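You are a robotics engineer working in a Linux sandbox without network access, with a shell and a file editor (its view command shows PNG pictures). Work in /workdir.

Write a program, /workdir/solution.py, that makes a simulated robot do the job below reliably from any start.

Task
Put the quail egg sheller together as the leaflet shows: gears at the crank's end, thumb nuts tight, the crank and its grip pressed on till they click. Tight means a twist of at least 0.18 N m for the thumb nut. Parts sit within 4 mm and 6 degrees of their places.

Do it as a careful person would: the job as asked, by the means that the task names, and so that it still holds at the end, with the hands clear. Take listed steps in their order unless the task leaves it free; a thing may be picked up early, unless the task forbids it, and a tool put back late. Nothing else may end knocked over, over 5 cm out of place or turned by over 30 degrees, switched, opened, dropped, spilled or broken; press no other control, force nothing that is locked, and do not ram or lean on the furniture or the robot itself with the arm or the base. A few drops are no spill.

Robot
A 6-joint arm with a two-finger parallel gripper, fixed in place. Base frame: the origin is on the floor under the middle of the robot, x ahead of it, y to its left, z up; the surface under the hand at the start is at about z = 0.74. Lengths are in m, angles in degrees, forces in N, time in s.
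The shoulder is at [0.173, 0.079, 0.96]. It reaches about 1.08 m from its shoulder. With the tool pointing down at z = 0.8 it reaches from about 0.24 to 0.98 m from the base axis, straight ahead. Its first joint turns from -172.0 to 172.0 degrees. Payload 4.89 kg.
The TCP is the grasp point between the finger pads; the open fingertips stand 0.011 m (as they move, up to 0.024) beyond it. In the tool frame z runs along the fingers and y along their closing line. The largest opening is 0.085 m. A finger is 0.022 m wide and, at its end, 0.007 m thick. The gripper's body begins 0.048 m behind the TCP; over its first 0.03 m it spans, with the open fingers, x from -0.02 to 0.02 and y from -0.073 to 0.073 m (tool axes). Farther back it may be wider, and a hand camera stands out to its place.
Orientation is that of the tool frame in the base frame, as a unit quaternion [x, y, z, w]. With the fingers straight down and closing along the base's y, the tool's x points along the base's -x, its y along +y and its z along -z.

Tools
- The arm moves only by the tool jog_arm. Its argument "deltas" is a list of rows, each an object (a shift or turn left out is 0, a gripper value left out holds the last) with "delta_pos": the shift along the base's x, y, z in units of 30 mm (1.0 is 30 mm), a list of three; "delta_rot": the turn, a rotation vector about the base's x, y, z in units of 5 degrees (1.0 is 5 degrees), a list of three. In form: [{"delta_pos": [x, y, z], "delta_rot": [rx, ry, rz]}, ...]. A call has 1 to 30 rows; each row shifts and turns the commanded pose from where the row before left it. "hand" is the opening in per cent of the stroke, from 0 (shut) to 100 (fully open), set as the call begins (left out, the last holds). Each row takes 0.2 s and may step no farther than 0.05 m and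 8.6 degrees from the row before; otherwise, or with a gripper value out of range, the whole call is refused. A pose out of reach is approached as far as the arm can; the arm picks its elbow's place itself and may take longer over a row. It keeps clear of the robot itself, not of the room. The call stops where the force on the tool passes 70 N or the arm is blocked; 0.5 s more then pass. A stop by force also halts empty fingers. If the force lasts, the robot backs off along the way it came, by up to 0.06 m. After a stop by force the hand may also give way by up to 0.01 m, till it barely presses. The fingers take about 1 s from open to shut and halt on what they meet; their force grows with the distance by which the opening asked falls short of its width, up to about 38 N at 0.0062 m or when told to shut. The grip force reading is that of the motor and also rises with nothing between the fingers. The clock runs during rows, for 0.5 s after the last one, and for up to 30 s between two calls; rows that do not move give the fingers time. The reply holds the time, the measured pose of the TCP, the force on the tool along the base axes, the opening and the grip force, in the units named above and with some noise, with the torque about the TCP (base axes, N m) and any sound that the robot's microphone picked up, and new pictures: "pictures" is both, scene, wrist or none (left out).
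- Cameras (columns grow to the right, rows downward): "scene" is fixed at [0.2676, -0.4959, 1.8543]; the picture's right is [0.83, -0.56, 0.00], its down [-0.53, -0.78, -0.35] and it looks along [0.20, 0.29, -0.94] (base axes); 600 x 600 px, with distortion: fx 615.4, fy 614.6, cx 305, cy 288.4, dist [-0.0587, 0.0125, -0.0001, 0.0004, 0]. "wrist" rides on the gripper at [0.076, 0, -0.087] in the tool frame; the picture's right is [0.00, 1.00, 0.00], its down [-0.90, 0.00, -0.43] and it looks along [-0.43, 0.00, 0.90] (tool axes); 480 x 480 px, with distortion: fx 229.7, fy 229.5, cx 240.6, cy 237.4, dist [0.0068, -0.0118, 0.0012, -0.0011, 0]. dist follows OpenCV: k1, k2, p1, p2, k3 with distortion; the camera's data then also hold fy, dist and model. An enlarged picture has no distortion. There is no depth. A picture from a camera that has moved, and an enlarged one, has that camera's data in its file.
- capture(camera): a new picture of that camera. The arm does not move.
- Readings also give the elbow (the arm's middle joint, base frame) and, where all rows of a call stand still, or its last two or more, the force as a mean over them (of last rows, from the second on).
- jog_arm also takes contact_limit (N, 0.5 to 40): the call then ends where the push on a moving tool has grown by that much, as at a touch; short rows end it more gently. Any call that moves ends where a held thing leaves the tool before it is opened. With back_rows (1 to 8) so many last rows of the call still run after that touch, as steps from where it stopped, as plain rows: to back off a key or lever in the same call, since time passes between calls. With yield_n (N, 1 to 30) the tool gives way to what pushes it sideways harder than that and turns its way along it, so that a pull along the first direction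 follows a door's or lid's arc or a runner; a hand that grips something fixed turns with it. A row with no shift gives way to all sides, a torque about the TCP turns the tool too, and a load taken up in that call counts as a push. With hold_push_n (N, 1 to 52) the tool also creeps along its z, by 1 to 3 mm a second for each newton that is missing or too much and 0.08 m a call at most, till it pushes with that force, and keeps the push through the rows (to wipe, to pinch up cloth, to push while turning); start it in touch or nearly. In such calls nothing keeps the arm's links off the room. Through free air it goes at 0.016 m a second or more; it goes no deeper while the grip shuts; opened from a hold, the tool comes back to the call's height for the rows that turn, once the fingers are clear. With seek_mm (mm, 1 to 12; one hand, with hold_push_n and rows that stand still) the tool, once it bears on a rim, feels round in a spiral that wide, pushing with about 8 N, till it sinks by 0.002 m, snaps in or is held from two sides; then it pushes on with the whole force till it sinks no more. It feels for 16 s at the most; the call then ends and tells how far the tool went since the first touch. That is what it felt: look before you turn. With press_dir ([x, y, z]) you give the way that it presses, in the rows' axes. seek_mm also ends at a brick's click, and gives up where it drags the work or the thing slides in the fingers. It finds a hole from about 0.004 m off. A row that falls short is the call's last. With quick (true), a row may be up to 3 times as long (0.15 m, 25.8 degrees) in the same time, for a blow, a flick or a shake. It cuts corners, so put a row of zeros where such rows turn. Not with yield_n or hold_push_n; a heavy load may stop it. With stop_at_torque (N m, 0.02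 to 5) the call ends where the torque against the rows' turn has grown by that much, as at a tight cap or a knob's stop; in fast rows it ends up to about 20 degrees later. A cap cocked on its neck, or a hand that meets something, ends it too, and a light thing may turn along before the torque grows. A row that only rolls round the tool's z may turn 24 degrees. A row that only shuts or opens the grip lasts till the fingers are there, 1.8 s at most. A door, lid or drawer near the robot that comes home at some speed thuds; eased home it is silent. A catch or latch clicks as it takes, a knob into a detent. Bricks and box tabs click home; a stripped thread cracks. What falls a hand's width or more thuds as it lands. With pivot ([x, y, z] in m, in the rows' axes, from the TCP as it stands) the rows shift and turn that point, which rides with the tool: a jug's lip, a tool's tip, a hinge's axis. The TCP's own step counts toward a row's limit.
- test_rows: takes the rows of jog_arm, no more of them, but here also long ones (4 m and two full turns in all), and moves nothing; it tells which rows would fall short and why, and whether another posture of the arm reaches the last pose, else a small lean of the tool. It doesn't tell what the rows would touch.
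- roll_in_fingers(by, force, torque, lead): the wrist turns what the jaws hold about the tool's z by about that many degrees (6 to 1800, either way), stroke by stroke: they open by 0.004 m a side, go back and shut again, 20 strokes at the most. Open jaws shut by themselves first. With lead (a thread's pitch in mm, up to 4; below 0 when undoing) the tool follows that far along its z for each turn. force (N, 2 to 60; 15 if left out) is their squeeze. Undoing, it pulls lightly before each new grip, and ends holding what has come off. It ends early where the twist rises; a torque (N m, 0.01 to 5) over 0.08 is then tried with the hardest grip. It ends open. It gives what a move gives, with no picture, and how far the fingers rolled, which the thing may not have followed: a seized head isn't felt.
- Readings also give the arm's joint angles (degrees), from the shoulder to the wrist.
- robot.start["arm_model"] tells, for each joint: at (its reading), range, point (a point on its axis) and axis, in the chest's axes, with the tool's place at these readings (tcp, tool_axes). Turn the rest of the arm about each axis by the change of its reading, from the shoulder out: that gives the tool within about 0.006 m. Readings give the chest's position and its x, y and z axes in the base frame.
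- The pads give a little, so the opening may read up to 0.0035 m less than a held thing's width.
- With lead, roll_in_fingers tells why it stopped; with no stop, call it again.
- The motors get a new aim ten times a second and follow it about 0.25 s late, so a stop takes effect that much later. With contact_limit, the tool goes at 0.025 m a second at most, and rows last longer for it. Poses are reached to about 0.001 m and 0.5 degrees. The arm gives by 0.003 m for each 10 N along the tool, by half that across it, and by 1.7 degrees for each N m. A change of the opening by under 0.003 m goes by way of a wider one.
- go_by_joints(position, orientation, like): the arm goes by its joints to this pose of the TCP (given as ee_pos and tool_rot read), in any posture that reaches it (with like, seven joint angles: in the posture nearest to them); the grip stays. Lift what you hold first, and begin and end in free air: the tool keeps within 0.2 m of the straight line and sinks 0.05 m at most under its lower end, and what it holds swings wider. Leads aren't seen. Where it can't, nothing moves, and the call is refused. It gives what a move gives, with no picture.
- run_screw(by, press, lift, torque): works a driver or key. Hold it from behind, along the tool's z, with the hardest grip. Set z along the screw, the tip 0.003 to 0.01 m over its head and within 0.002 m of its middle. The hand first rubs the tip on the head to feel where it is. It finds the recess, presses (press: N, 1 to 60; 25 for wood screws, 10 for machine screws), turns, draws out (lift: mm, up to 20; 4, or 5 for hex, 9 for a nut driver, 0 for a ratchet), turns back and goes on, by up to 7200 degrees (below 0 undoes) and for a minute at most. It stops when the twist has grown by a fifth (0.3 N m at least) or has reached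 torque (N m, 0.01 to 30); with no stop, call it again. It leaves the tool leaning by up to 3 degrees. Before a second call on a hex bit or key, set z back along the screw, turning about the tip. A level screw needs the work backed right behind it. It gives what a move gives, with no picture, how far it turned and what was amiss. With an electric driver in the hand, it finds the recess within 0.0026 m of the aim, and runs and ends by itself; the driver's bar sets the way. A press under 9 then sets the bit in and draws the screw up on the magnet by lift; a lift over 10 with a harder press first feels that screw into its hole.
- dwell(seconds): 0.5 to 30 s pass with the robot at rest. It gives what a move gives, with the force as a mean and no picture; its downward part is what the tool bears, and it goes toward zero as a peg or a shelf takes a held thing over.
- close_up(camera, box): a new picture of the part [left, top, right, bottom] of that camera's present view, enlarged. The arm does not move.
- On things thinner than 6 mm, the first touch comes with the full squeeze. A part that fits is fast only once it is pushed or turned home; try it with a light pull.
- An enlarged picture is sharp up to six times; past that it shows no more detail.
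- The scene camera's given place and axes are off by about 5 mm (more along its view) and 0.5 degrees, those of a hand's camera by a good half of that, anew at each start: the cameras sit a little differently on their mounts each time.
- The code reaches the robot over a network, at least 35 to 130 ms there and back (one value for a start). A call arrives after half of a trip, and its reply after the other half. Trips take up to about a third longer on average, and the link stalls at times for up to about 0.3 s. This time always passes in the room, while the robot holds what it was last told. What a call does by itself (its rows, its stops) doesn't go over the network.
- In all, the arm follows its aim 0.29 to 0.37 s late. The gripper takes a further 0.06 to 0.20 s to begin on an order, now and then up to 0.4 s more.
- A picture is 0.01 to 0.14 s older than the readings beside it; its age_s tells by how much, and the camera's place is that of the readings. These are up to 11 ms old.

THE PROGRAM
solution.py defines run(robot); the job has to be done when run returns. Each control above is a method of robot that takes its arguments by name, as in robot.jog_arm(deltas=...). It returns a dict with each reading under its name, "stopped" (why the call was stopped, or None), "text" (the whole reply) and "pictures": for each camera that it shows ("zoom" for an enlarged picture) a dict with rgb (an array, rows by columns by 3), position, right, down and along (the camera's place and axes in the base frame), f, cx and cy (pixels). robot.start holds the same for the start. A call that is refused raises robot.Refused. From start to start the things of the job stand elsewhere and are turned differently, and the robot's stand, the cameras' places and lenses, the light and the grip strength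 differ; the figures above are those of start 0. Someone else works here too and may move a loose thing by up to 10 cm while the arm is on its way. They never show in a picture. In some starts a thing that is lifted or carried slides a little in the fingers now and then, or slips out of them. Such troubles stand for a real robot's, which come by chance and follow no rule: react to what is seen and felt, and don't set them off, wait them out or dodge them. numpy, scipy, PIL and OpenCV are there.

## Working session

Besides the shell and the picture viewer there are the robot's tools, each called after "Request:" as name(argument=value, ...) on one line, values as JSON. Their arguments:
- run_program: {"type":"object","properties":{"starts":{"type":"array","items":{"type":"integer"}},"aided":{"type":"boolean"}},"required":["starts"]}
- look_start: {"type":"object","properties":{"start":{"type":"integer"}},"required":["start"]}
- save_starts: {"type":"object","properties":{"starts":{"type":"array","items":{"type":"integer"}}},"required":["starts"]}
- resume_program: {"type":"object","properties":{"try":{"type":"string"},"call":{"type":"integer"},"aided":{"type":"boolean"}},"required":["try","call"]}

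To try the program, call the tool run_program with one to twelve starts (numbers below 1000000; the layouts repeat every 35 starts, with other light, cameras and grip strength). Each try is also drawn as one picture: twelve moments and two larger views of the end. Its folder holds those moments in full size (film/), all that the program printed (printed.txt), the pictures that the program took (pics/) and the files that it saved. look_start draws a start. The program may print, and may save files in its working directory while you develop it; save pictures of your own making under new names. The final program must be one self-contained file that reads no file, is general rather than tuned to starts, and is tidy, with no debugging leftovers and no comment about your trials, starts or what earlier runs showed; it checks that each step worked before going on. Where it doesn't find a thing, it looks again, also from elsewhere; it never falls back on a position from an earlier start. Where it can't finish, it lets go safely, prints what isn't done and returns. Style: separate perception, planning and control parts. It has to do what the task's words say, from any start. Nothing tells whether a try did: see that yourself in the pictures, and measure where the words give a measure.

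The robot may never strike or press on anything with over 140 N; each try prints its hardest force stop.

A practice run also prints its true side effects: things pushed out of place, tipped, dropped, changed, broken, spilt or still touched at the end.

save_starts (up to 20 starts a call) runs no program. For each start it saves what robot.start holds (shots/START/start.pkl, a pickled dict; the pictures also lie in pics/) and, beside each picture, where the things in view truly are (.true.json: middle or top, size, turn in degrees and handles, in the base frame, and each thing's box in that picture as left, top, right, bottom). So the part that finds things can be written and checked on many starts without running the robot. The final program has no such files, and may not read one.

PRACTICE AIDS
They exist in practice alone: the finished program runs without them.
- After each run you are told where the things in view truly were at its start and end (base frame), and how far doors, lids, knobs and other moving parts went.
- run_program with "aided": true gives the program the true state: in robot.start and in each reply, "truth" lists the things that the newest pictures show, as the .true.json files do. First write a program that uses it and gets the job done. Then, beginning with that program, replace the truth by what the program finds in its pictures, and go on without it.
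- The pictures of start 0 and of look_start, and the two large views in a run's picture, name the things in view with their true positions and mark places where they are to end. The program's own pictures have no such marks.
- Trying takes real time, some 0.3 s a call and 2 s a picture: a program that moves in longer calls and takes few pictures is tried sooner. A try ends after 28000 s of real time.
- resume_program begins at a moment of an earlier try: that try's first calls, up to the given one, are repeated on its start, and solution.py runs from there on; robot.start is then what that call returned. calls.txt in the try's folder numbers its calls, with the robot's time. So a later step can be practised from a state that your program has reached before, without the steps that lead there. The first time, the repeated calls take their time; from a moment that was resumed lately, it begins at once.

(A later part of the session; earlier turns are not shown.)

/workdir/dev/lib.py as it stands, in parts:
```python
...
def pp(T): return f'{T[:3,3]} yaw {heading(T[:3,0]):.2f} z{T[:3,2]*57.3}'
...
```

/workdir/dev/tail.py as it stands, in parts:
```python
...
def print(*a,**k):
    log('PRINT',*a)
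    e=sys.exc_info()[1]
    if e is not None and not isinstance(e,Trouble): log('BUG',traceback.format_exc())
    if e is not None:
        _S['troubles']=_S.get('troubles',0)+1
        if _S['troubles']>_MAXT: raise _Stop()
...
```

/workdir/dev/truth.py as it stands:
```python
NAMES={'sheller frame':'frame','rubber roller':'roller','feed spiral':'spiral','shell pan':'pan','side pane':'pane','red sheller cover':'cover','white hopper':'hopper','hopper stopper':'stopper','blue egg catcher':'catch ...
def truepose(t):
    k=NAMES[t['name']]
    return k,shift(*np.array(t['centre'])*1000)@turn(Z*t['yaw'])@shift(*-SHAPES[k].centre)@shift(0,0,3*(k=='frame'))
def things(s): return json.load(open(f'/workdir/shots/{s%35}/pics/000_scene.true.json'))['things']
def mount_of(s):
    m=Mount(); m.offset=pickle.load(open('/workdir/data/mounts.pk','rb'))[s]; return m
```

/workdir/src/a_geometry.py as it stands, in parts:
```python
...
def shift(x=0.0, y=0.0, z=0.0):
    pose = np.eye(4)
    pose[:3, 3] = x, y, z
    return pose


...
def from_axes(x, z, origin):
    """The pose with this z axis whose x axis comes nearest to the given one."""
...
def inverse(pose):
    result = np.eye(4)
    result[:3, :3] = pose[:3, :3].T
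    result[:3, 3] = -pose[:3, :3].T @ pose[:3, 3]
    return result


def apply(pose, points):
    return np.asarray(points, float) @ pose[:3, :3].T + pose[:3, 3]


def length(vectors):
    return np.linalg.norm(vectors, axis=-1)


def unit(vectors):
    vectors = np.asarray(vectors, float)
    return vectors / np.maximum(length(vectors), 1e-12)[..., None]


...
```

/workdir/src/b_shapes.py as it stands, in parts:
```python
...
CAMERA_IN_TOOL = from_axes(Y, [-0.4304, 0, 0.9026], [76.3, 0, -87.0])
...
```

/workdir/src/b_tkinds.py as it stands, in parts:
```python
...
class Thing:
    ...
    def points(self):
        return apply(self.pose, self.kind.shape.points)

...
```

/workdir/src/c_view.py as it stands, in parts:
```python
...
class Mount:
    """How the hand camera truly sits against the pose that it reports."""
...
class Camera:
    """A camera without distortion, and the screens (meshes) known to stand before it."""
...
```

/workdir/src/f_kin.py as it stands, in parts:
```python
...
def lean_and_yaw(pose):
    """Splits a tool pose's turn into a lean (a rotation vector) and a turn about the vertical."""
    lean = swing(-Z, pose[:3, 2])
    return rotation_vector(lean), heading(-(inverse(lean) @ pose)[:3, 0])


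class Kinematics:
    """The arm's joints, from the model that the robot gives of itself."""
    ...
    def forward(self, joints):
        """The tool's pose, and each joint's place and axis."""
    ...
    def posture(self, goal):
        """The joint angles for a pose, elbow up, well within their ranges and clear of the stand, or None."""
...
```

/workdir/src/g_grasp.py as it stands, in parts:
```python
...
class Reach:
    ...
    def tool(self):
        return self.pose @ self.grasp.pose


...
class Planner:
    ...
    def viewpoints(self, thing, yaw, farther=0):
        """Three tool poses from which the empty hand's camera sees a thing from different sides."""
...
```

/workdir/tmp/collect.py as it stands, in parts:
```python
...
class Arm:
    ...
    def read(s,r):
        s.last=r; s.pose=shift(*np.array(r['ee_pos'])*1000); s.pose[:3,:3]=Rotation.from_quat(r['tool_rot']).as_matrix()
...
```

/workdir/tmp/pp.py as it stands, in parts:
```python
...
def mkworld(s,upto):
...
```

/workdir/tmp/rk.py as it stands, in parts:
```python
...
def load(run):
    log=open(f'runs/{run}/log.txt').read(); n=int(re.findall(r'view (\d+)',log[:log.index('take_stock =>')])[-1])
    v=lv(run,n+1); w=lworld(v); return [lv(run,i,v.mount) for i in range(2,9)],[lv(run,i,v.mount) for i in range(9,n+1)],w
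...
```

Request:
run_program(starts=[113,124,127,129,131,132,133,134,135,136,137,138], aided=false)

```text
start 113: the program ran to its end; ended at 1276 s after 490 calls; force stops 0; side effects: none; picture: runs/018_start113/film.png
truly, at the start (base frame, m): sheller frame middle [0.684, -0.074, 0.797], turned 15.0 degrees; rubber roller middle [0.572, 0.176, 0.771], turned -90.0 degrees; rubber roller middle [0.622, 0.176, 0.771], turned -90.0 degrees; feed spiral middle [0.676, 0.176, 0.771], turned -90.0 degrees; shell pan middle [0.739, 0.174, 0.759], turned -90.0 degrees; side pane middle [0.792, 0.174, 0.79], turned -90.0 degrees; side pane middle [0.824, 0.174, 0.79], turned -90.0 degrees; red sheller cover middle [0.794, -0.364, 0.762], turned -90.0 degrees; white hopper middle [0.648, -0.257, 0.771], turned -16.0 degrees; hopper stopper middle [0.717, -0.56, 0.753], turned -106.0 degrees; blue egg catcher middle [0.546, -0.483, 0.765], turned 70.0 degrees; worm shaft middle [0.709, -0.462, 0.81], turned -90.0 degrees; thumb nut middle [0.559, -0.223, 0.748], turned -111.0 degrees; thumb nut middle [0.649, -0.322, 0.758], turned 16.0 degrees; crank middle [0.573, -0.381, 0.762], turned 74.0 degrees; red crank grip middle [0.514, -0.395, 0.753], turned 45.0 degrees
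truly, at the end (base frame, m): sheller frame middle [0.684, -0.074, 0.797], turned 15.0 degrees; side pane middle [0.717, -0.11, 0.794], turned -165.0 degrees; red sheller cover middle [0.715, -0.066, 0.847], turned 15.0 degrees; white hopper middle [0.729, -0.069, 0.854], turned 0.0 degrees; hopper stopper middle [0.729, -0.069, 0.881], turned -72.0 degrees; blue egg catcher middle [0.576, -0.102, 0.773], turned 132.0 degrees; worm shaft middle [0.816, -0.072, 0.814], turned -62.0 degrees; thumb nut middle [0.628, -0.13, 0.848], turned -100.0 degrees; thumb nut middle [0.782, -0.006, 0.848], turned 43.0 degrees; crank middle [0.833, -0.068, 0.875], turned 15.0 degrees; red crank grip middle [0.852, -0.063, 0.885], turned 83.0 degrees; sheller leaflet middle [0.98, -0.14, 0.873], turned -91.0 degrees; crank board middle [0.709, -0.364, 0.756], turned -90.0 degrees
The sheller is put together.

start 124: the program ran to its end; ended at 1624 s after 687 calls; force stops 0; side effects: none; picture: runs/018_start124/film.png
truly, at the start (base frame, m): sheller frame middle [0.55, -0.126, 0.797], turned -82.0 degrees; rubber roller middle [0.382, 0.192, 0.771], turned -90.0 degrees; rubber roller middle [0.432, 0.192, 0.771], turned -90.0 degrees; feed spiral middle [0.486, 0.193, 0.771], turned -90.0 degrees; shell pan middle [0.549, 0.192, 0.759], turned -90.0 degrees; side pane middle [0.602, 0.192, 0.79], turned -90.0 degrees; side pane middle [0.634, 0.192, 0.79], turned -90.0 degrees; red sheller cover middle [0.585, -0.425, 0.762], turned -90.0 degrees; white hopper middle [0.351, -0.239, 0.761], turned -114.0 degrees; hopper stopper middle [0.483, -0.464, 0.763], turned 48.0 degrees; blue egg catcher middle [0.376, -0.564, 0.766], turned -132.0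 degrees; worm shaft middle [0.5, -0.523, 0.81], turned -90.0 degrees; thumb nut middle [0.41, -0.345, 0.758], turned 7.0 degrees; thumb nut middle [0.327, -0.372, 0.748], turned -143.0 degrees; crank middle [0.418, -0.441, 0.762], turned -90.0 degrees; red crank grip middle [0.36, -0.421, 0.763], turned -60.0 degrees
truly, at the end (base frame, m): sheller frame middle [0.55, -0.126, 0.797], turned -82.0 degrees; side pane middle [0.511, -0.155, 0.794], turned 98.0 degrees; red sheller cover middle [0.554, -0.159, 0.847], turned -82.0 degrees; white hopper middle [0.55, -0.172, 0.854], turned -125.0 degrees; hopper stopper middle [0.551, -0.172, 0.881], turned 69.0 degrees; blue egg catcher middle [0.533, -0.016, 0.773], turned -161.0 degrees; worm shaft middle [0.536, -0.258, 0.814], turned -71.0 degrees; thumb nut middle [0.501, -0.064, 0.848], turned -162.0 degrees; thumb nut middle [0.606, -0.232, 0.848], turned 163.0 degrees; crank middle [0.538, -0.276, 0.874], turned -82.0 degrees; red crank grip middle [0.541, -0.296, 0.884], turned -56.0 degrees; sheller leaflet middle [0.804, -0.177, 0.873], turned -96.0 degrees; crank board middle [0.5, -0.425, 0.756], turned -90.0 degrees
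second pane: it has slipped out of the fingers
second pane: the fingers did not close on the pane
shaft: it has slipped out of the fingers
The sheller is put together.

start 127: the program ran to its end; ended at 1419 s after 554 calls; force stops 0; side effects: none; picture: runs/018_start127/film.png
truly, at the start (base frame, m): sheller frame middle [0.725, -0.118, 0.797], turned -87.0 degrees; rubber roller middle [0.573, 0.183, 0.771], turned -94.0 degrees; rubber roller middle [0.623, 0.18, 0.771], turned -94.0 degrees; feed spiral middle [0.677, 0.176, 0.771], turned -94.0 degrees; shell pan middle [0.739, 0.171, 0.759], turned -94.0 degrees; side pane middle [0.792, 0.168, 0.79], turned -94.0 degrees; side pane middle [0.824, 0.166, 0.79], turned -94.0 degrees; red sheller cover middle [0.792, -0.416, 0.762], turned -90.0 degrees; white hopper middle [0.581, -0.199, 0.761], turned 149.0 degrees; hopper stopper middle [0.678, -0.328, 0.763], turned -45.0 degrees; blue egg catcher middle [0.716, -0.588, 0.759], turned -4.0 degrees; worm shaft middle [0.707, -0.514, 0.81], turned -90.0 degrees; thumb nut middle [0.56, -0.333, 0.758], turned 76.0 degrees; thumb nut middle [0.559, -0.399, 0.758], turned -55.0 degrees; crank middle [0.625, -0.433, 0.762], turned -90.0 degrees; red crank grip middle [0.522, -0.48, 0.753], turned 32.0 degrees
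truly, at the end (base frame, m): sheller frame middle [0.725, -0.118, 0.797], turned -87.0 degrees; side pane middle [0.683, -0.143, 0.794], turned 93.0 degrees; red sheller cover middle [0.726, -0.151, 0.847], turned -87.0 degrees; white hopper middle [0.721, -0.163, 0.854], turned 103.0 degrees; hopper stopper middle [0.72, -0.163, 0.881], turned -69.0 degrees; blue egg catcher middle [0.72, -0.008, 0.773], turned -39.0 degrees; worm shaft middle [0.699, -0.248, 0.814], turned -69.0 degrees; thumb nut middle [0.682, -0.052, 0.848], turned 82.0 degrees; thumb nut middle [0.77, -0.229, 0.848], turned -56.0 degrees; crank middle [0.7, -0.266, 0.874], turned -87.0 degrees; red crank grip middle [0.701, -0.285, 0.884], turned 2.0 degrees; crank board middle [0.707, -0.416, 0.756], turned -90.0 degrees; sheller leaflet middle [0.995, -0.122, 0.873], turned -89.0 degrees
grip: the fingers did not close on the grip
The sheller is put together.

start 129: the program ran to its end; ended at 1278 s after 533 calls; force stops 0; side effects: none; picture: runs/018_start129/film.png
truly, at the start (base frame, m): sheller frame middle [0.513, -0.038, 0.797], turned -177.0 degrees; rubber roller middle [0.433, 0.221, 0.771], turned -90.0 degrees; rubber roller middle [0.483, 0.221, 0.771], turned -90.0 degrees; feed spiral middle [0.537, 0.221, 0.771], turned -90.0 degrees; shell pan middle [0.6, 0.22, 0.759], turned -90.0 degrees; side pane middle [0.653, 0.22, 0.79], turned -90.0 degrees; side pane middle [0.685, 0.22, 0.79], turned -90.0 degrees; red sheller cover middle [0.635, -0.375, 0.762], turned -90.0 degrees; white hopper middle [0.547, -0.188, 0.761], turned -13.0 degrees; hopper stopper middle [0.458, -0.162, 0.753], turned 165.0 degrees; blue egg catcher middle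 [0.474, -0.557, 0.759], turned 148.0 degrees; worm shaft middle [0.55, -0.473, 0.81], turned -90.0 degrees; thumb nut middle [0.388, -0.242, 0.748], turned -83.0 degrees; thumb nut middle [0.481, -0.322, 0.758], turned -37.0 degrees; crank middle [0.468, -0.391, 0.762], turned -90.0 degrees; red crank grip middle [0.387, -0.433, 0.753], turned 15.0 degrees
truly, at the end (base frame, m): sheller frame middle [0.513, -0.038, 0.797], turned -177.0 degrees; red sheller cover middle [0.482, -0.04, 0.847], turned -177.0 degrees; white hopper middle [0.469, -0.035, 0.854], turned 17.0 degrees; hopper stopper middle [0.469, -0.036, 0.881], turned 128.0 degrees; blue egg catcher middle [0.624, -0.033, 0.773], turned -155.0 degrees; worm shaft middle [0.384, -0.013, 0.814], turned -38.0 degrees; thumb nut middle [0.402, -0.083, 0.848], turned -97.0 degrees; thumb nut middle [0.579, 0.005, 0.848], turned 169.0 degrees; crank middle [0.367, -0.013, 0.875], turned -179.0 degrees; red crank grip middle [0.347, -0.014, 0.885], turned 69.0 degrees
The sheller is put together.

start 131: the program ran to its end; ended at 1239 s after 492 calls; force stops 0; side effects: none; picture: runs/018_start131/film.png
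truly, at the start (base frame, m): sheller frame middle [0.477, -0.037, 0.797], turned -26.0 degrees; rubber roller middle [0.371, 0.224, 0.771], turned -84.0 degrees; rubber roller middle [0.421, 0.229, 0.771], turned -84.0 degrees; feed spiral middle [0.475, 0.235, 0.771], turned -84.0 degrees; shell pan middle [0.537, 0.24, 0.759], turned -84.0 degrees; side pane middle [0.59, 0.246, 0.79], turned -84.0 degrees; side pane middle [0.622, 0.249, 0.79], turned -84.0 degrees; red sheller cover middle [0.585, -0.375, 0.762], turned -90.0 degrees; white hopper middle [0.486, -0.335, 0.771], turned -112.0 degrees; hopper stopper middle [0.475, -0.208, 0.753], turned 163.0 degrees; blue egg catcher middle [0.574, -0.529, 0.759], turned 180.0 degrees; worm shaft middle [0.5, -0.473, 0.81], turned -90.0 degrees; thumb nut middle [0.419, -0.286, 0.758], turned 146.0 degrees; thumb nut middle [0.388, -0.34, 0.758], turned -90.0 degrees; crank middle [0.418, -0.392, 0.762], turned -90.0 degrees; red crank grip middle [0.379, -0.385, 0.763], turned -60.0 degrees
truly, at the end (base frame, m): sheller frame middle [0.477, -0.038, 0.797], turned -26.0 degrees; side pane middle [0.478, -0.086, 0.794], turned 154.0 degrees; red sheller cover middle [0.507, -0.052, 0.847], turned -26.0 degrees; white hopper middle [0.515, -0.063, 0.854], turned -82.0 degrees; hopper stopper middle [0.515, -0.062, 0.881], turned -179.0 degrees; blue egg catcher middle [0.377, 0.011, 0.773], turned -145.0 degrees; worm shaft middle [0.579, -0.123, 0.814], turned -74.0 degrees; thumb nut middle [0.398, -0.044, 0.848], turned 136.0 degrees; thumb nut middle [0.596, -0.051, 0.848], turned -97.0 degrees; crank middle [0.595, -0.13, 0.875], turned -26.0 degrees; red crank grip middle [0.612, -0.139, 0.885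], turned -21.0 degrees; sheller leaflet middle [0.801, -0.118, 0.873], turned -84.0 degrees; roller board middle [0.492, 0.236, 0.758], turned -84.0 degrees; crank board middle [0.5, -0.375, 0.756], turned -90.0 degrees
The sheller is put together.

start 132: the program ran to its end; ended at 1238 s after 497 calls; force stops 0; side effects: none; picture: runs/018_start132/film.png
truly, at the start (base frame, m): sheller frame middle [0.628, -0.16, 0.797], turned 176.0 degrees; rubber roller middle [0.533, 0.071, 0.771], turned -90.0 degrees; rubber roller middle [0.486, 0.155, 0.751], turned 92.0 degrees; feed spiral middle [0.637, 0.071, 0.771], turned -90.0 degrees; shell pan middle [0.7, 0.07, 0.759], turned -90.0 degrees; side pane middle [0.753, 0.07, 0.79], turned -90.0 degrees; side pane middle [0.785, 0.07, 0.79], turned -90.0 degrees; red sheller cover middle [0.735, -0.525, 0.762], turned -90.0 degrees; white hopper middle [0.498, -0.327, 0.761], turned -105.0 degrees; hopper stopper middle [0.66, -0.703, 0.753], turned -156.0 degrees; blue egg catcher middle [0.553, -0.715, 0.759], turned 35.0 degrees; worm shaft middle [0.65, -0.623, 0.81], turned -90.0 degrees; thumb nut middle [0.598, -0.449, 0.758], turned -56.0 degrees; thumb nut middle [0.506, -0.494, 0.758], turned 101.0 degrees; crank middle [0.582, -0.514, 0.762], turned 158.0 degrees; red crank grip middle [0.467, -0.565, 0.753], turned -41.0 degrees
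truly, at the end (base frame, m): sheller frame middle [0.628, -0.16, 0.797], turned 176.0 degrees; side pane middle [0.609, -0.115, 0.794], turned 176.0 degrees; red sheller cover middle [0.595, -0.158, 0.847], turned 175.0 degrees; white hopper middle [0.583, -0.152, 0.854], turned -90.0 degrees; hopper stopper middle [0.583, -0.152, 0.881], turned -121.0 degrees; blue egg catcher middle [0.739, -0.167, 0.773], turned 83.0 degrees; worm shaft middle [0.502, -0.119, 0.814], turned -68.0 degrees; thumb nut middle [0.513, -0.192, 0.848], turned -50.0 degrees; thumb nut middle [0.699, -0.125, 0.848], turned 38.0 degrees; crank middle [0.484, -0.118, 0.875], turned 176.0 degrees; red crank grip middle [0.465, -0.116, 0.885], turned -22.0 degrees; roller board middle [0.654, 0.07, 0.758], turned -90.0 degrees
The sheller is put together.

start 133: the program ran to its end; ended at 1462 s after 593 calls; force stops 0; side effects: none; picture: runs/018_start133/film.png
truly, at the start (base frame, m): sheller frame middle [0.633, -0.112, 0.797], turned -89.0 degrees; rubber roller middle [0.427, 0.193, 0.751], turned 95.0 degrees; rubber roller middle [0.533, 0.171, 0.771], turned -90.0 degrees; feed spiral middle [0.814, 0.216, 0.753], turned -105.0 degrees; shell pan middle [0.65, 0.17, 0.759], turned -90.0 degrees; side pane middle [0.703, 0.17, 0.79], turned -90.0 degrees; side pane middle [0.735, 0.17, 0.79], turned -90.0 degrees; red sheller cover middle [0.685, -0.425, 0.762], turned -90.0 degrees; white hopper middle [0.462, -0.15, 0.761], turned 101.0 degrees; hopper stopper middle [0.508, -0.597, 0.753], turned 36.0 degrees; blue egg catcher middle [0.457, -0.34, 0.769], turned -77.0 degrees; worm shaft middle [0.6, -0.523, 0.81], turned -90.0 degrees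; thumb nut middle [0.515, -0.269, 0.748], turned 169.0 degrees; thumb nut middle [0.523, -0.315, 0.758], turned -99.0 degrees; crank middle [0.518, -0.441, 0.762], turned -90.0 degrees; red crank grip middle [0.437, -0.435, 0.753], turned -115.0 degrees
truly, at the end (base frame, m): sheller frame middle [0.632, -0.112, 0.797], turned -89.0 degrees; side pane middle [0.59, -0.135, 0.794], turned 91.0 degrees; red sheller cover middle [0.632, -0.143, 0.847], turned -89.0 degrees; white hopper middle [0.626, -0.156, 0.854], turned 53.0 degrees; hopper stopper middle [0.625, -0.156, 0.881], turned 77.0 degrees; blue egg catcher middle [0.632, -0.001, 0.773], turned -123.0 degrees; worm shaft middle [0.602, -0.24, 0.814], turned -75.0 degrees; thumb nut middle [0.674, -0.224, 0.848], turned 36.0 degrees; thumb nut middle [0.592, -0.044, 0.848], turned -93.0 degrees; crank middle [0.602, -0.257, 0.875], turned -90.0 degrees; red crank grip middle [0.602, -0.277, 0.885], turned -140.0 degrees; sheller leaflet middle [0.909, -0.16, 0.873], turned -83.0 degrees; crank board middle [0.6, -0.425, 0.756], turned -90.0 degrees
crank: it has slipped out of the fingers
crank: it has slipped out of the fingers
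The sheller is put together.

start 134: the program ran to its end; ended at 1290 s after 536 calls; force stops 0; side effects: none; picture: runs/018_start134/film.png
truly, at the start (base frame, m): sheller frame middle [0.53, -0.171, 0.797], turned 16.0 degrees; rubber roller middle [0.433, 0.171, 0.771], turned -90.0 degrees; rubber roller middle [0.366, 0.168, 0.751], turned 89.0 degrees; feed spiral middle [0.537, 0.171, 0.771], turned -90.0 degrees; shell pan middle [0.6, 0.17, 0.759], turned -90.0 degrees; side pane middle [0.653, 0.17, 0.79], turned -90.0 degrees; side pane middle [0.685, 0.17, 0.79], turned -90.0 degrees; red sheller cover middle [0.635, -0.425, 0.762], turned -90.0 degrees; white hopper middle [0.521, -0.601, 0.761], turned 141.0 degrees; hopper stopper middle [0.531, -0.432, 0.763], turned 50.0 degrees; blue egg catcher middle [0.433, -0.584, 0.759], turned -96.0 degrees; worm shaft middle [0.55, -0.523, 0.81], turned -90.0 degrees; thumb nut middle [0.495, -0.354, 0.758], turned 158.0 degrees; thumb nut middle [0.404, -0.38, 0.758], turned -107.0 degrees; crank middle [0.468, -0.441, 0.762], turned -90.0 degrees; red crank grip middle [0.36, -0.542, 0.753], turned -78.0 degrees
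truly, at the end (base frame, m): sheller frame middle [0.529, -0.171, 0.797], turned 16.0 degrees; rubber roller middle [0.551, -0.153, 0.788], turned 16.0 degrees; rubber roller middle [0.558, -0.175, 0.788], turned 16.0 degrees; feed spiral middle [0.547, -0.139, 0.814], turned 16.0 degrees; side pane middle [0.538, -0.124, 0.794], turned -164.0 degrees; red sheller cover middle [0.559, -0.163, 0.847], turned 16.0 degrees; white hopper middle [0.572, -0.165, 0.854], turned 178.0 degrees; hopper stopper middle [0.572, -0.165, 0.881], turned 76.0 degrees; blue egg catcher middle [0.423, -0.202, 0.773], turned -34.0 degrees; worm shaft middle [0.661, -0.167, 0.814], turned -61.0 degrees; thumb nut middle [0.627, -0.102, 0.848], turned -2.0 degrees; thumb nut middle [0.475, -0.229, 0.848], turned -63.0 degrees; crank middle [0.677, -0.162, 0.875], turned 16.0 degrees; red crank grip middle [0.695, -0.157, 0.885], turned -40.0 degrees; crank board middle [0.55, -0.425, 0.756], turned -90.0 degrees; sheller leaflet middle [0.84, -0.072, 0.873], turned -93.0 degrees
first nut: the nut has been moved
The sheller is put together.

start 135: the program ran to its end; ended at 1302 s after 501 calls; force stops 0; side effects: none; picture: runs/018_start135/film.png
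truly, at the start (base frame, m): sheller frame middle [0.693, -0.228, 0.797], turned -90.0 degrees; rubber roller middle [0.533, 0.071, 0.771], turned -90.0 degrees; rubber roller middle [0.478, -0.038, 0.751], turned -93.0 degrees; feed spiral middle [0.637, 0.071, 0.771], turned -90.0 degrees; shell pan middle [0.7, 0.07, 0.759], turned -90.0 degrees; side pane middle [0.753, 0.07, 0.79], turned -90.0 degrees; side pane middle [0.785, 0.07, 0.79], turned -90.0 degrees; red sheller cover middle [0.735, -0.525, 0.762], turned -90.0 degrees; white hopper middle [0.479, -0.193, 0.761], turned -173.0 degrees; hopper stopper middle [0.626, -0.692, 0.753], turned 144.0 degrees; blue egg catcher middle [0.493, -0.7, 0.759], turned 76.0 degrees; worm shaft middle [0.65, -0.623, 0.81], turned -90.0 degrees; thumb nut middle [0.578, -0.375, 0.748], turned 103.0 degrees; thumb nut middle [0.519, -0.408, 0.758], turned 105.0 degrees; crank middle [0.567, -0.492, 0.762], turned -82.0 degrees; red crank grip middle [0.522, -0.547, 0.763], turned -90.0 degrees
truly, at the end (base frame, m): sheller frame middle [0.693, -0.228, 0.797], turned -90.0 degrees; side pane middle [0.65, -0.25, 0.794], turned 90.0 degrees; red sheller cover middle [0.693, -0.261, 0.847], turned -90.0 degrees; white hopper middle [0.686, -0.273, 0.854], turned 143.0 degrees; hopper stopper middle [0.686, -0.273, 0.881], turned -179.0 degrees; blue egg catcher middle [0.693, -0.116, 0.773], turned 36.0 degrees; worm shaft middle [0.662, -0.357, 0.814], turned -71.0 degrees; thumb nut middle [0.652, -0.16, 0.848], turned 171.0 degrees; thumb nut middle [0.733, -0.341, 0.848], turned 87.0 degrees; crank middle [0.662, -0.375, 0.874], turned -90.0 degrees; red crank grip middle [0.662, -0.395, 0.884], turned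 -103.0 degrees; crank board middle [0.65, -0.525, 0.756], turned -90.0 degrees; sheller leaflet middle [0.94, -0.261, 0.873], turned -89.0 degrees
The sheller is put together.

start 136: the program ran to its end; ended at 1261 s after 517 calls; force stops 0; side effects: none; picture: runs/018_start136/film.png
truly, at the start (base frame, m): sheller frame middle [0.498, -0.114, 0.797], turned -179.0 degrees; rubber roller middle [0.396, 0.175, 0.761], turned -110.0 degrees; rubber roller middle [0.473, 0.215, 0.771], turned -94.0 degrees; feed spiral middle [0.527, 0.212, 0.771], turned -94.0 degrees; shell pan middle [0.59, 0.206, 0.759], turned -94.0 degrees; side pane middle [0.643, 0.203, 0.79], turned -94.0 degrees; side pane middle [0.675, 0.2, 0.79], turned -94.0 degrees; red sheller cover middle [0.635, -0.425, 0.762], turned -90.0 degrees; white hopper middle [0.464, -0.234, 0.761], turned -10.0 degrees; hopper stopper middle [0.617, -0.586, 0.753], turned 64.0 degrees; blue egg catcher middle [0.403, -0.58, 0.759], turned 14.0 degrees; worm shaft middle [0.55, -0.523, 0.81], turned -90.0 degrees; thumb nut middle [0.43, -0.313, 0.758], turned -12.0 degrees; thumb nut middle [0.415, -0.376, 0.758], turned -16.0 degrees; crank middle [0.442, -0.475, 0.762], turned 135.0 degrees; red crank grip middle [0.38, -0.446, 0.753], turned -17.0 degrees
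truly, at the end (base frame, m): sheller frame middle [0.497, -0.114, 0.797], turned -179.0 degrees; rubber roller middle [0.472, -0.126, 0.788], turned -179.0 degrees; red sheller cover middle [0.466, -0.113, 0.847], turned -179.0 degrees; white hopper middle [0.453, -0.108, 0.854], turned 47.0 degrees; hopper stopper middle [0.453, -0.108, 0.881], turned 96.0 degrees; blue egg catcher middle [0.608, -0.11, 0.773], turned 65.0 degrees; worm shaft middle [0.369, -0.084, 0.814], turned -49.0 degrees; thumb nut middle [0.565, -0.072, 0.848], turned -12.0 degrees; thumb nut middle [0.386, -0.156, 0.848], turned -30.0 degrees; crank middle [0.352, -0.084, 0.875], turned -179.0 degrees; red crank grip middle [0.333, -0.084, 0.885], turned -36.0 degrees
The sheller is put together.

start 137: the program ran to its end; ended at 1307 s after 516 calls; force stops 0; side effects: none; picture: runs/018_start137/film.png
truly, at the start (base frame, m): sheller frame middle [0.547, -0.1, 0.797], turned 168.0 degrees; rubber roller middle [0.411, 0.173, 0.771], turned -85.0 degrees; rubber roller middle [0.461, 0.177, 0.771], turned -85.0 degrees; feed spiral middle [0.515, 0.182, 0.771], turned -85.0 degrees; shell pan middle [0.578, 0.186, 0.759], turned -85.0 degrees; side pane middle [0.631, 0.191, 0.79], turned -85.0 degrees; side pane middle [0.662, 0.194, 0.79], turned -85.0 degrees; red sheller cover middle [0.635, -0.425, 0.762], turned -90.0 degrees; white hopper middle [0.378, -0.569, 0.761], turned -28.0 degrees; hopper stopper middle [0.532, -0.43, 0.763], turned 100.0 degrees; blue egg catcher middle [0.479, -0.529, 0.769], turned -156.0 degrees; worm shaft middle [0.55, -0.523, 0.81], turned -90.0 degrees; thumb nut middle [0.44, -0.25, 0.748], turned -74.0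 degrees; thumb nut middle [0.365, -0.332, 0.748], turned -144.0 degrees; crank middle [0.468, -0.441, 0.762], turned -90.0 degrees; red crank grip middle [0.419, -0.4, 0.763], turned 55.0 degrees
truly, at the end (base frame, m): sheller frame middle [0.547, -0.1, 0.797], turned 168.0 degrees; rubber roller middle [0.524, -0.083, 0.788], turned 168.0 degrees; rubber roller middle [0.518, -0.106, 0.788], turned 168.0 degrees; side pane middle [0.533, -0.053, 0.794], turned 168.0 degrees; red sheller cover middle [0.516, -0.093, 0.847], turned 169.0 degrees; white hopper middle [0.505, -0.086, 0.854], turned 19.0 degrees; hopper stopper middle [0.505, -0.086, 0.881], turned 123.0 degrees; blue egg catcher middle [0.656, -0.122, 0.773], turned -116.0 degrees; worm shaft middle [0.428, -0.043, 0.814], turned -54.0 degrees; thumb nut middle [0.428, -0.116, 0.848], turned -82.0 degrees; thumb nut middle [0.622, -0.074, 0.848], turned -179.0 degrees; crank middle [0.411, -0.039, 0.875], turned 168.0 degrees; red crank grip middle [0.392, -0.035, 0.885], turned 91.0 degrees; roller board middle [0.532, 0.183, 0.758], turned -85.0 degrees
cover: the cover has been moved
The sheller is put together.

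start 138: the program ran to its end; ended at 878 s after 513 calls; force stops 0; side effects: none; picture: runs/018_start138/film.png
truly, at the start (base frame, m): sheller frame middle [0.618, -0.163, 0.797], turned -91.0 degrees; rubber roller middle [0.4, 0.188, 0.761], turned 88.0 degrees; rubber roller middle [0.479, 0.168, 0.771], turned -92.0 degrees; feed spiral middle [0.533, 0.166, 0.771], turned -92.0 degrees; shell pan middle [0.596, 0.162, 0.759], turned -92.0 degrees; side pane middle [0.649, 0.16, 0.79], turned -92.0 degrees; side pane middle [0.681, 0.159, 0.79], turned -92.0 degrees; red sheller cover middle [0.635, -0.475, 0.762], turned -90.0 degrees; white hopper middle [0.456, -0.179, 0.761], turned 63.0 degrees; hopper stopper middle [0.455, -0.308, 0.753], turned -177.0 degrees; blue egg catcher middle [0.493, -0.663, 0.759], turned -131.0 degrees; worm shaft middle [0.55, -0.573, 0.81], turned -90.0 degrees; thumb nut middle [0.367, -0.365, 0.748], turned 106.0 degrees; thumb nut middle [0.39, -0.418, 0.75], turned 130.0 degrees; crank middle [0.448, -0.463, 0.762], turned -113.0 degrees; red crank grip middle [0.379, -0.594, 0.753], turned -126.0 degrees
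truly, at the end (base frame, m): sheller frame middle [0.618, -0.163, 0.797], turned -91.0 degrees; rubber roller middle [0.629, -0.189, 0.788], turned -91.0 degrees; rubber roller middle [0.605, -0.188, 0.788], turned -91.0 degrees; feed spiral middle [0.643, -0.191, 0.814], turned -91.0 degrees; side pane middle [0.574, -0.185, 0.794], turned 89.0 degrees; red sheller cover middle [0.618, -0.195, 0.847], turned -91.0 degrees; white hopper middle [0.456, -0.179, 0.761], turned 63.0 degrees; hopper stopper middle [0.455, -0.308, 0.753], turned -177.0 degrees; blue egg catcher middle [0.618, -0.053, 0.773], turned -168.0 degrees; worm shaft middle [0.55, -0.573, 0.81], turned -90.0 degrees; thumb nut middle [0.367, -0.365, 0.748], turned 106.0 degrees; thumb nut middle [0.39, -0.418, 0.75], turned 130.0 degrees; crank middle [0.448, -0.463, 0.762], turned -113.0 degrees; red crank grip middle [0.379, -0.594, 0.753], turned -126.0 degrees; roller board middle [0.551, 0.164, 0.758], turned -92.0 degrees
first nut: the arm did not arrive ()
first nut: the arm did not arrive ()
first nut: the arm did not arrive ()
first nut: the arm did not arrive ()
first nut: the arm did not arrive ()
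first nut: the arm did not arrive ()
first nut: the arm did not arrive ()
first nut: the arm did not arrive ()
first nut: the arm did not arrive ()
first nut: the arm did not arrive ()
first nut: the arm did not arrive ()
first nut: the arm did not arrive ()
Stopped: the first nut could not be fitted. Not done: first nut, second nut, shaft, hopper, crank, stopper, grip.
```

```bash
cd /workdir; cp solution.py old/final_018.py; ls runs/018_start138; head -3 runs/018_start138/calls.txt | cut -c1-400; tail -42 runs/018_start138/calls.txt | cut -c1-260
```

```text
calls.txt
film
film.png
pics
printed.txt
solution.py
1 0.1 s close_up
2 1.2 s jog_arm
3 3.8 s jog_arm
472 822.5 s jog_arm
473 823.9 s jog_arm
474 827.4 s jog_arm
475 828.7 s jog_arm
476 828.8 s close_up
477 831.0 s jog_arm
478 832.3 s jog_arm
479 832.4 s close_up
480 834.4 s jog_arm
481 834.5 s close_up
482 836.9 s jog_arm
483 837.0 s close_up
484 839.2 s jog_arm
485 840.5 s jog_arm
486 840.6 s close_up
487 842.7 s jog_arm
488 842.9 s close_up
489 847.0 s jog_arm
490 847.2 s close_up
491 849.1 s jog_arm
492 850.4 s jog_arm
493 851.3 s jog_arm
494 852.6 s jog_arm
495 855.9 s jog_arm
496 856.1 s close_up
497 858.2 s jog_arm
498 858.3 s close_up
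499 860.3 s jog_arm
500 860.4 s close_up
501 862.8 s jog_arm
502 863.0 s close_up
503 865.2 s jog_arm
504 865.3 s close_up
505 867.4 s jog_arm
506 867.6 s close_up
507 871.5 s jog_arm
508 871.6 s close_up
509 873.6 s jog_arm
510 874.9 s jog_arm
511 875.8 s jog_arm
512 877.1 s jog_arm
513 878.1 s jog_arm
```

View /workdir/runs/018_start138/film.png

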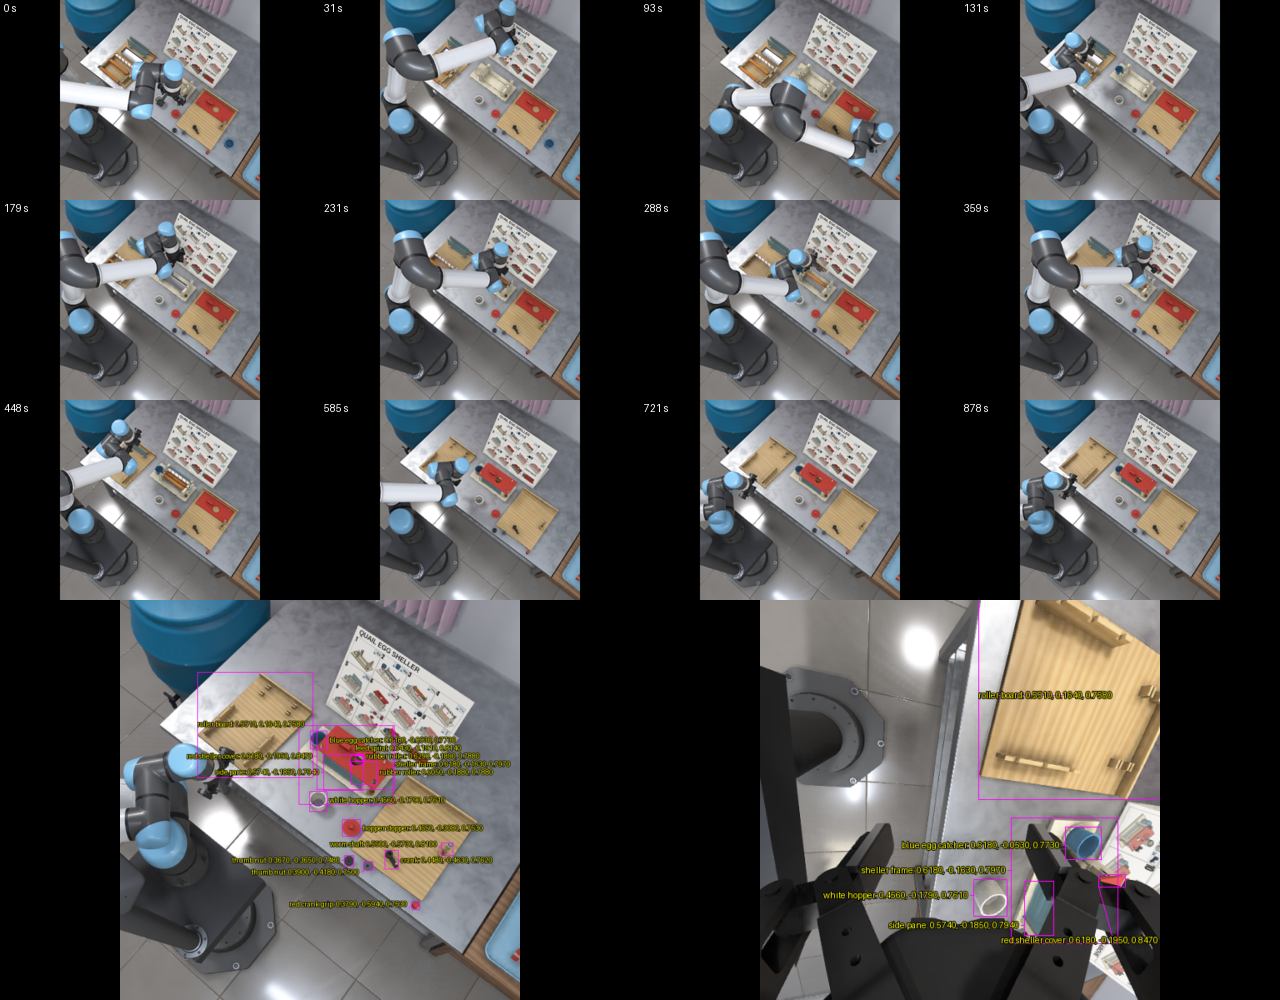

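```bash
cd /workdir; ls runs/018_start138/pics | tail -4; cat > tmp/a.py <<'E'
exec(open('dev/lib.py').read())
np.set_printoptions(precision=0)
K=Kinematics(pickle.load(open('shots/33/start.pkl','rb')))
print(K.points,K.limits)
for f in sorted(glob.glob('runs/018_start138/pics/*.json'))[-16:]:
    d=json.load(open(f)); 
    if 'position' not in d: d=d.get('camera',d)
    T=from_axes(d['right'],d['along'],1000*np.array(d['position']))@inverse(CAMERA_IN_TOOL); j=K.posture(T)
    print(os.path.basename(f),T[:3,3],lean_and_yaw(T)[0],round(lean_and_yaw(T)[1]),j, j is not None and (K.forward(j)[1][4:], round(length((apply(T,(0,0,-270))-K.points[0])[:2]))))
print(apply(inverse(K.tool),K.points))
E
python tmp/a.py 2>&1 | tr -s ' \n' | cut -c1-200
```

```text
551_zoom.json
551_zoom.png
553_zoom.json
553_zoom.png
[[ 60. 0. 960.]
 [ 190. 47. 960.]
 [ 80. -33. 1383.]
 [ 203. -379. 1244.]
 [ 322. -336. 1244.]
 [ 356. -430. 1144.]] [[-170. 170.]
 [ -95. 112.]
 [ 2. 164.]
 [ -66. 273.]
 [-170. 170.]
 [-175. 175.]]
511_zoom.json [ 669. -301. 1002.] [22. 11. 0.] -81 [-41. 39. 55. 71. 81. 38.] (array([[ 645., -332., 1261.],
 [ 695., -355., 1131.]]), 773)
513_zoom.json [384. 4. 890.] [22. 11. 0.] -81 [-34. -7. 134. 105. 78. 45.] (array([[ 353., -36., 1147.],
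 [ 411., -50., 1019.]]), 387)
520_zoom.json [ 530. -228. 1073.] [ 5. -20. 0.] -78 [-49. -5. 110. 115. 72. 30.] (array([[ 383., -172., 1283.],
 [ 481., -239., 1206.]]), 453)
523_zoom.json [ 676. -318. 1053.] [23. 11. 0.] -80 [-42. 42. 43. 62. 81. 37.] (array([[ 652., -349., 1312.],
 [ 702., -372., 1182.]]), 787)
525_zoom.json [ 685. -136. 1091.] [-13. 11. 0.] -81 [-18. 24. 68. 86. 106. 63.] (array([[ 636., -49., 1334.],
 [ 712., -104., 1227.]]), 680)
527_zoom.json [ 675. -155. 1045.] [-14. 11. 0.] -82 [-20. 23. 76. 93. 106. 63.] (array([[ 627., -64., 1286.],
 [ 702., -122., 1180.]]), 672)
530_zoom.json [ 549. -232. 1026.] [ 5. -20. 0.] -79 [-48. -0. 113. 123. 72. 33.] (array([[ 401., -178., 1236.],
 [ 500., -244., 1160.]]), 471)
532_zoom.json [ 667. -301. 1003.] [23. 11. 0.] -81 [-41. 39. 55. 71. 81. 38.] (array([[ 643., -332., 1262.],
 [ 694., -355., 1132.]]), 771)
535_zoom.json [383. 7. 888.] [22. 11. 0.] -81 [-34. -7. 134. 105. 78. 45.] (array([[ 351., -33., 1145.],
 [ 409., -47., 1017.]]), 385)
541_zoom.json [ 527. -232. 1075.] [ 5. -20. 0.] -78 [-50. -5. 110. 114. 72. 30.] (array([[ 381., -175., 1285.],
 [ 478., -243., 1208.]]), 452)
543_zoom.json [ 681. -315. 1049.] [23. 11. 0.] -80 [-41. 42. 43. 62. 80. 37.] (array([[ 657., -347., 1308.],
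 [ 707., -370., 1178.]]), 790)
545_zoom.json [ 682. -140. 1090.] [-13. 11. 0.] -81 [-19. 23. 69. 86. 106. 63.] (array([[ 634., -52., 1332.],
 [ 709., -107., 1226.]]), 678)
547_zoom.json [ 674. -156. 1043.] [-14. 11. 0.] -81 [-20. 23. 76. 94. 107. 62.] (array([[ 627., -65., 1284.],
 [ 701., -122., 1178.]]), 672)
549_zoom.json [ 547. -231. 1028.] [ 4. -20. 0.] -79 [-48. -1. 113. 123. 72. 32.] (array([[ 398., -176., 1237.],
 [ 498., -241., 1162.]]), 468)
551_zoom.json [ 670. -303. 1003.] [23. 11. 0.] -81 [-41. 39. 54. 71. 80. 38.] (array([[ 646., -335., 1262.],
 [ 696., -357., 1131.]]), 775)
553_zoom.json [384. 3. 889.] [22. 11. 0.] -81 [-34. -7. 134. 105. 78. 44.] (array([[ 352., -37., 1146.],
 [ 410., -51., 1018.]]), 387)
[[ 296. 430. 42.]
 [ 166. 477. 42.]
 [ 276. 397. -381.]
 [ 153. 52. -242.]
 [ 34. 94. -242.]
 [ 0. 0. -142.]]
```

```bash
cd /workdir; cat > tmp/a.py <<'E'
exec(open('tmp/pp.py').read().split("if __name__")[0])
d=json.load(open('runs/018_start138/pics/553_zoom.json')); C=from_axes(d['right'],d['along'],1000*np.array(d['position']))
ray=C[:3,:3]@unit([(240-d['cx'])/d['f'],(240-d['cy'])/d['f'],1]); p=C[:3,3]+ray*(750-C[2,3])/ray[2]; print(p)
w,P,st,t=mkworld(33,'first nut'); t.pose=shift(*p[:2],740)
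class E:
    def camera(s,tool,screens): return Camera(tool@CAMERA_IN_TOOL,229,(240,240),(480,480),Mount(),screens)
P.eye=E(); K=P.kinematics
V=P.viewpoints(t,-81)
for T in V:
    j=K.posture(T); print(T[:3,3],lean_and_yaw(T)[0],j,K.forward(j)[1][3:], length((K.forward(j)[1][5]-K.points[0])[:2]))
print(K.zero)
E
python tmp/a.py 2>&1 | tr -s ' \n' | cut -c1-200; python -c "
import cv2,numpy as np
a=[cv2.resize(cv2.imread(f'/workdir/runs/018_start138/'+f),(480,480)) for f in ('pics/553_zoom.png',)]
import glob
a.append(cv2.resize(cv2.imread(sorted(glob.glob('/workdir/runs/018_start138/film/*'))[-3]),(480,480)))
cv2.imwrite('/workdir/tmp/m.png',np.hstack(a))"; ls runs/018_start138/film
```

```text
[347. 119. 750.]
[299. 51. 907.] [ 5. -20. 0.] [-46. -71. 159. 98. 73. 35.] [[ 57. 13. 1115.]
 [ 148. 102. 1115.]
 [ 251. 39. 1040.]] 194.51490746353295
[384. 3. 880.] [23. 11. 0.] [-34. -6. 135. 107. 78. 45.] [[ 282. -142. 1137.]
 [ 353. -37. 1137.]
 [ 411. -51. 1009.]] 354.58706814029716
[388. 104. 922.] [-13. 11. 0.] [ 4. -6. 128. 110. 103. 87.] [[ 346. 27. 1174.]
 [ 337. 154. 1174.]
 [ 415. 137. 1058.]] 380.63528959968545
[-70. 5. 106. 111. 90. -70.]
00_0s.png
01_31s.png
02_93s.png
03_131s.png
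04_179s.png
05_231s.png
06_288s.png
07_359s.png
08_448s.png
09_585s.png
10_721s.png
11_878s.png
```

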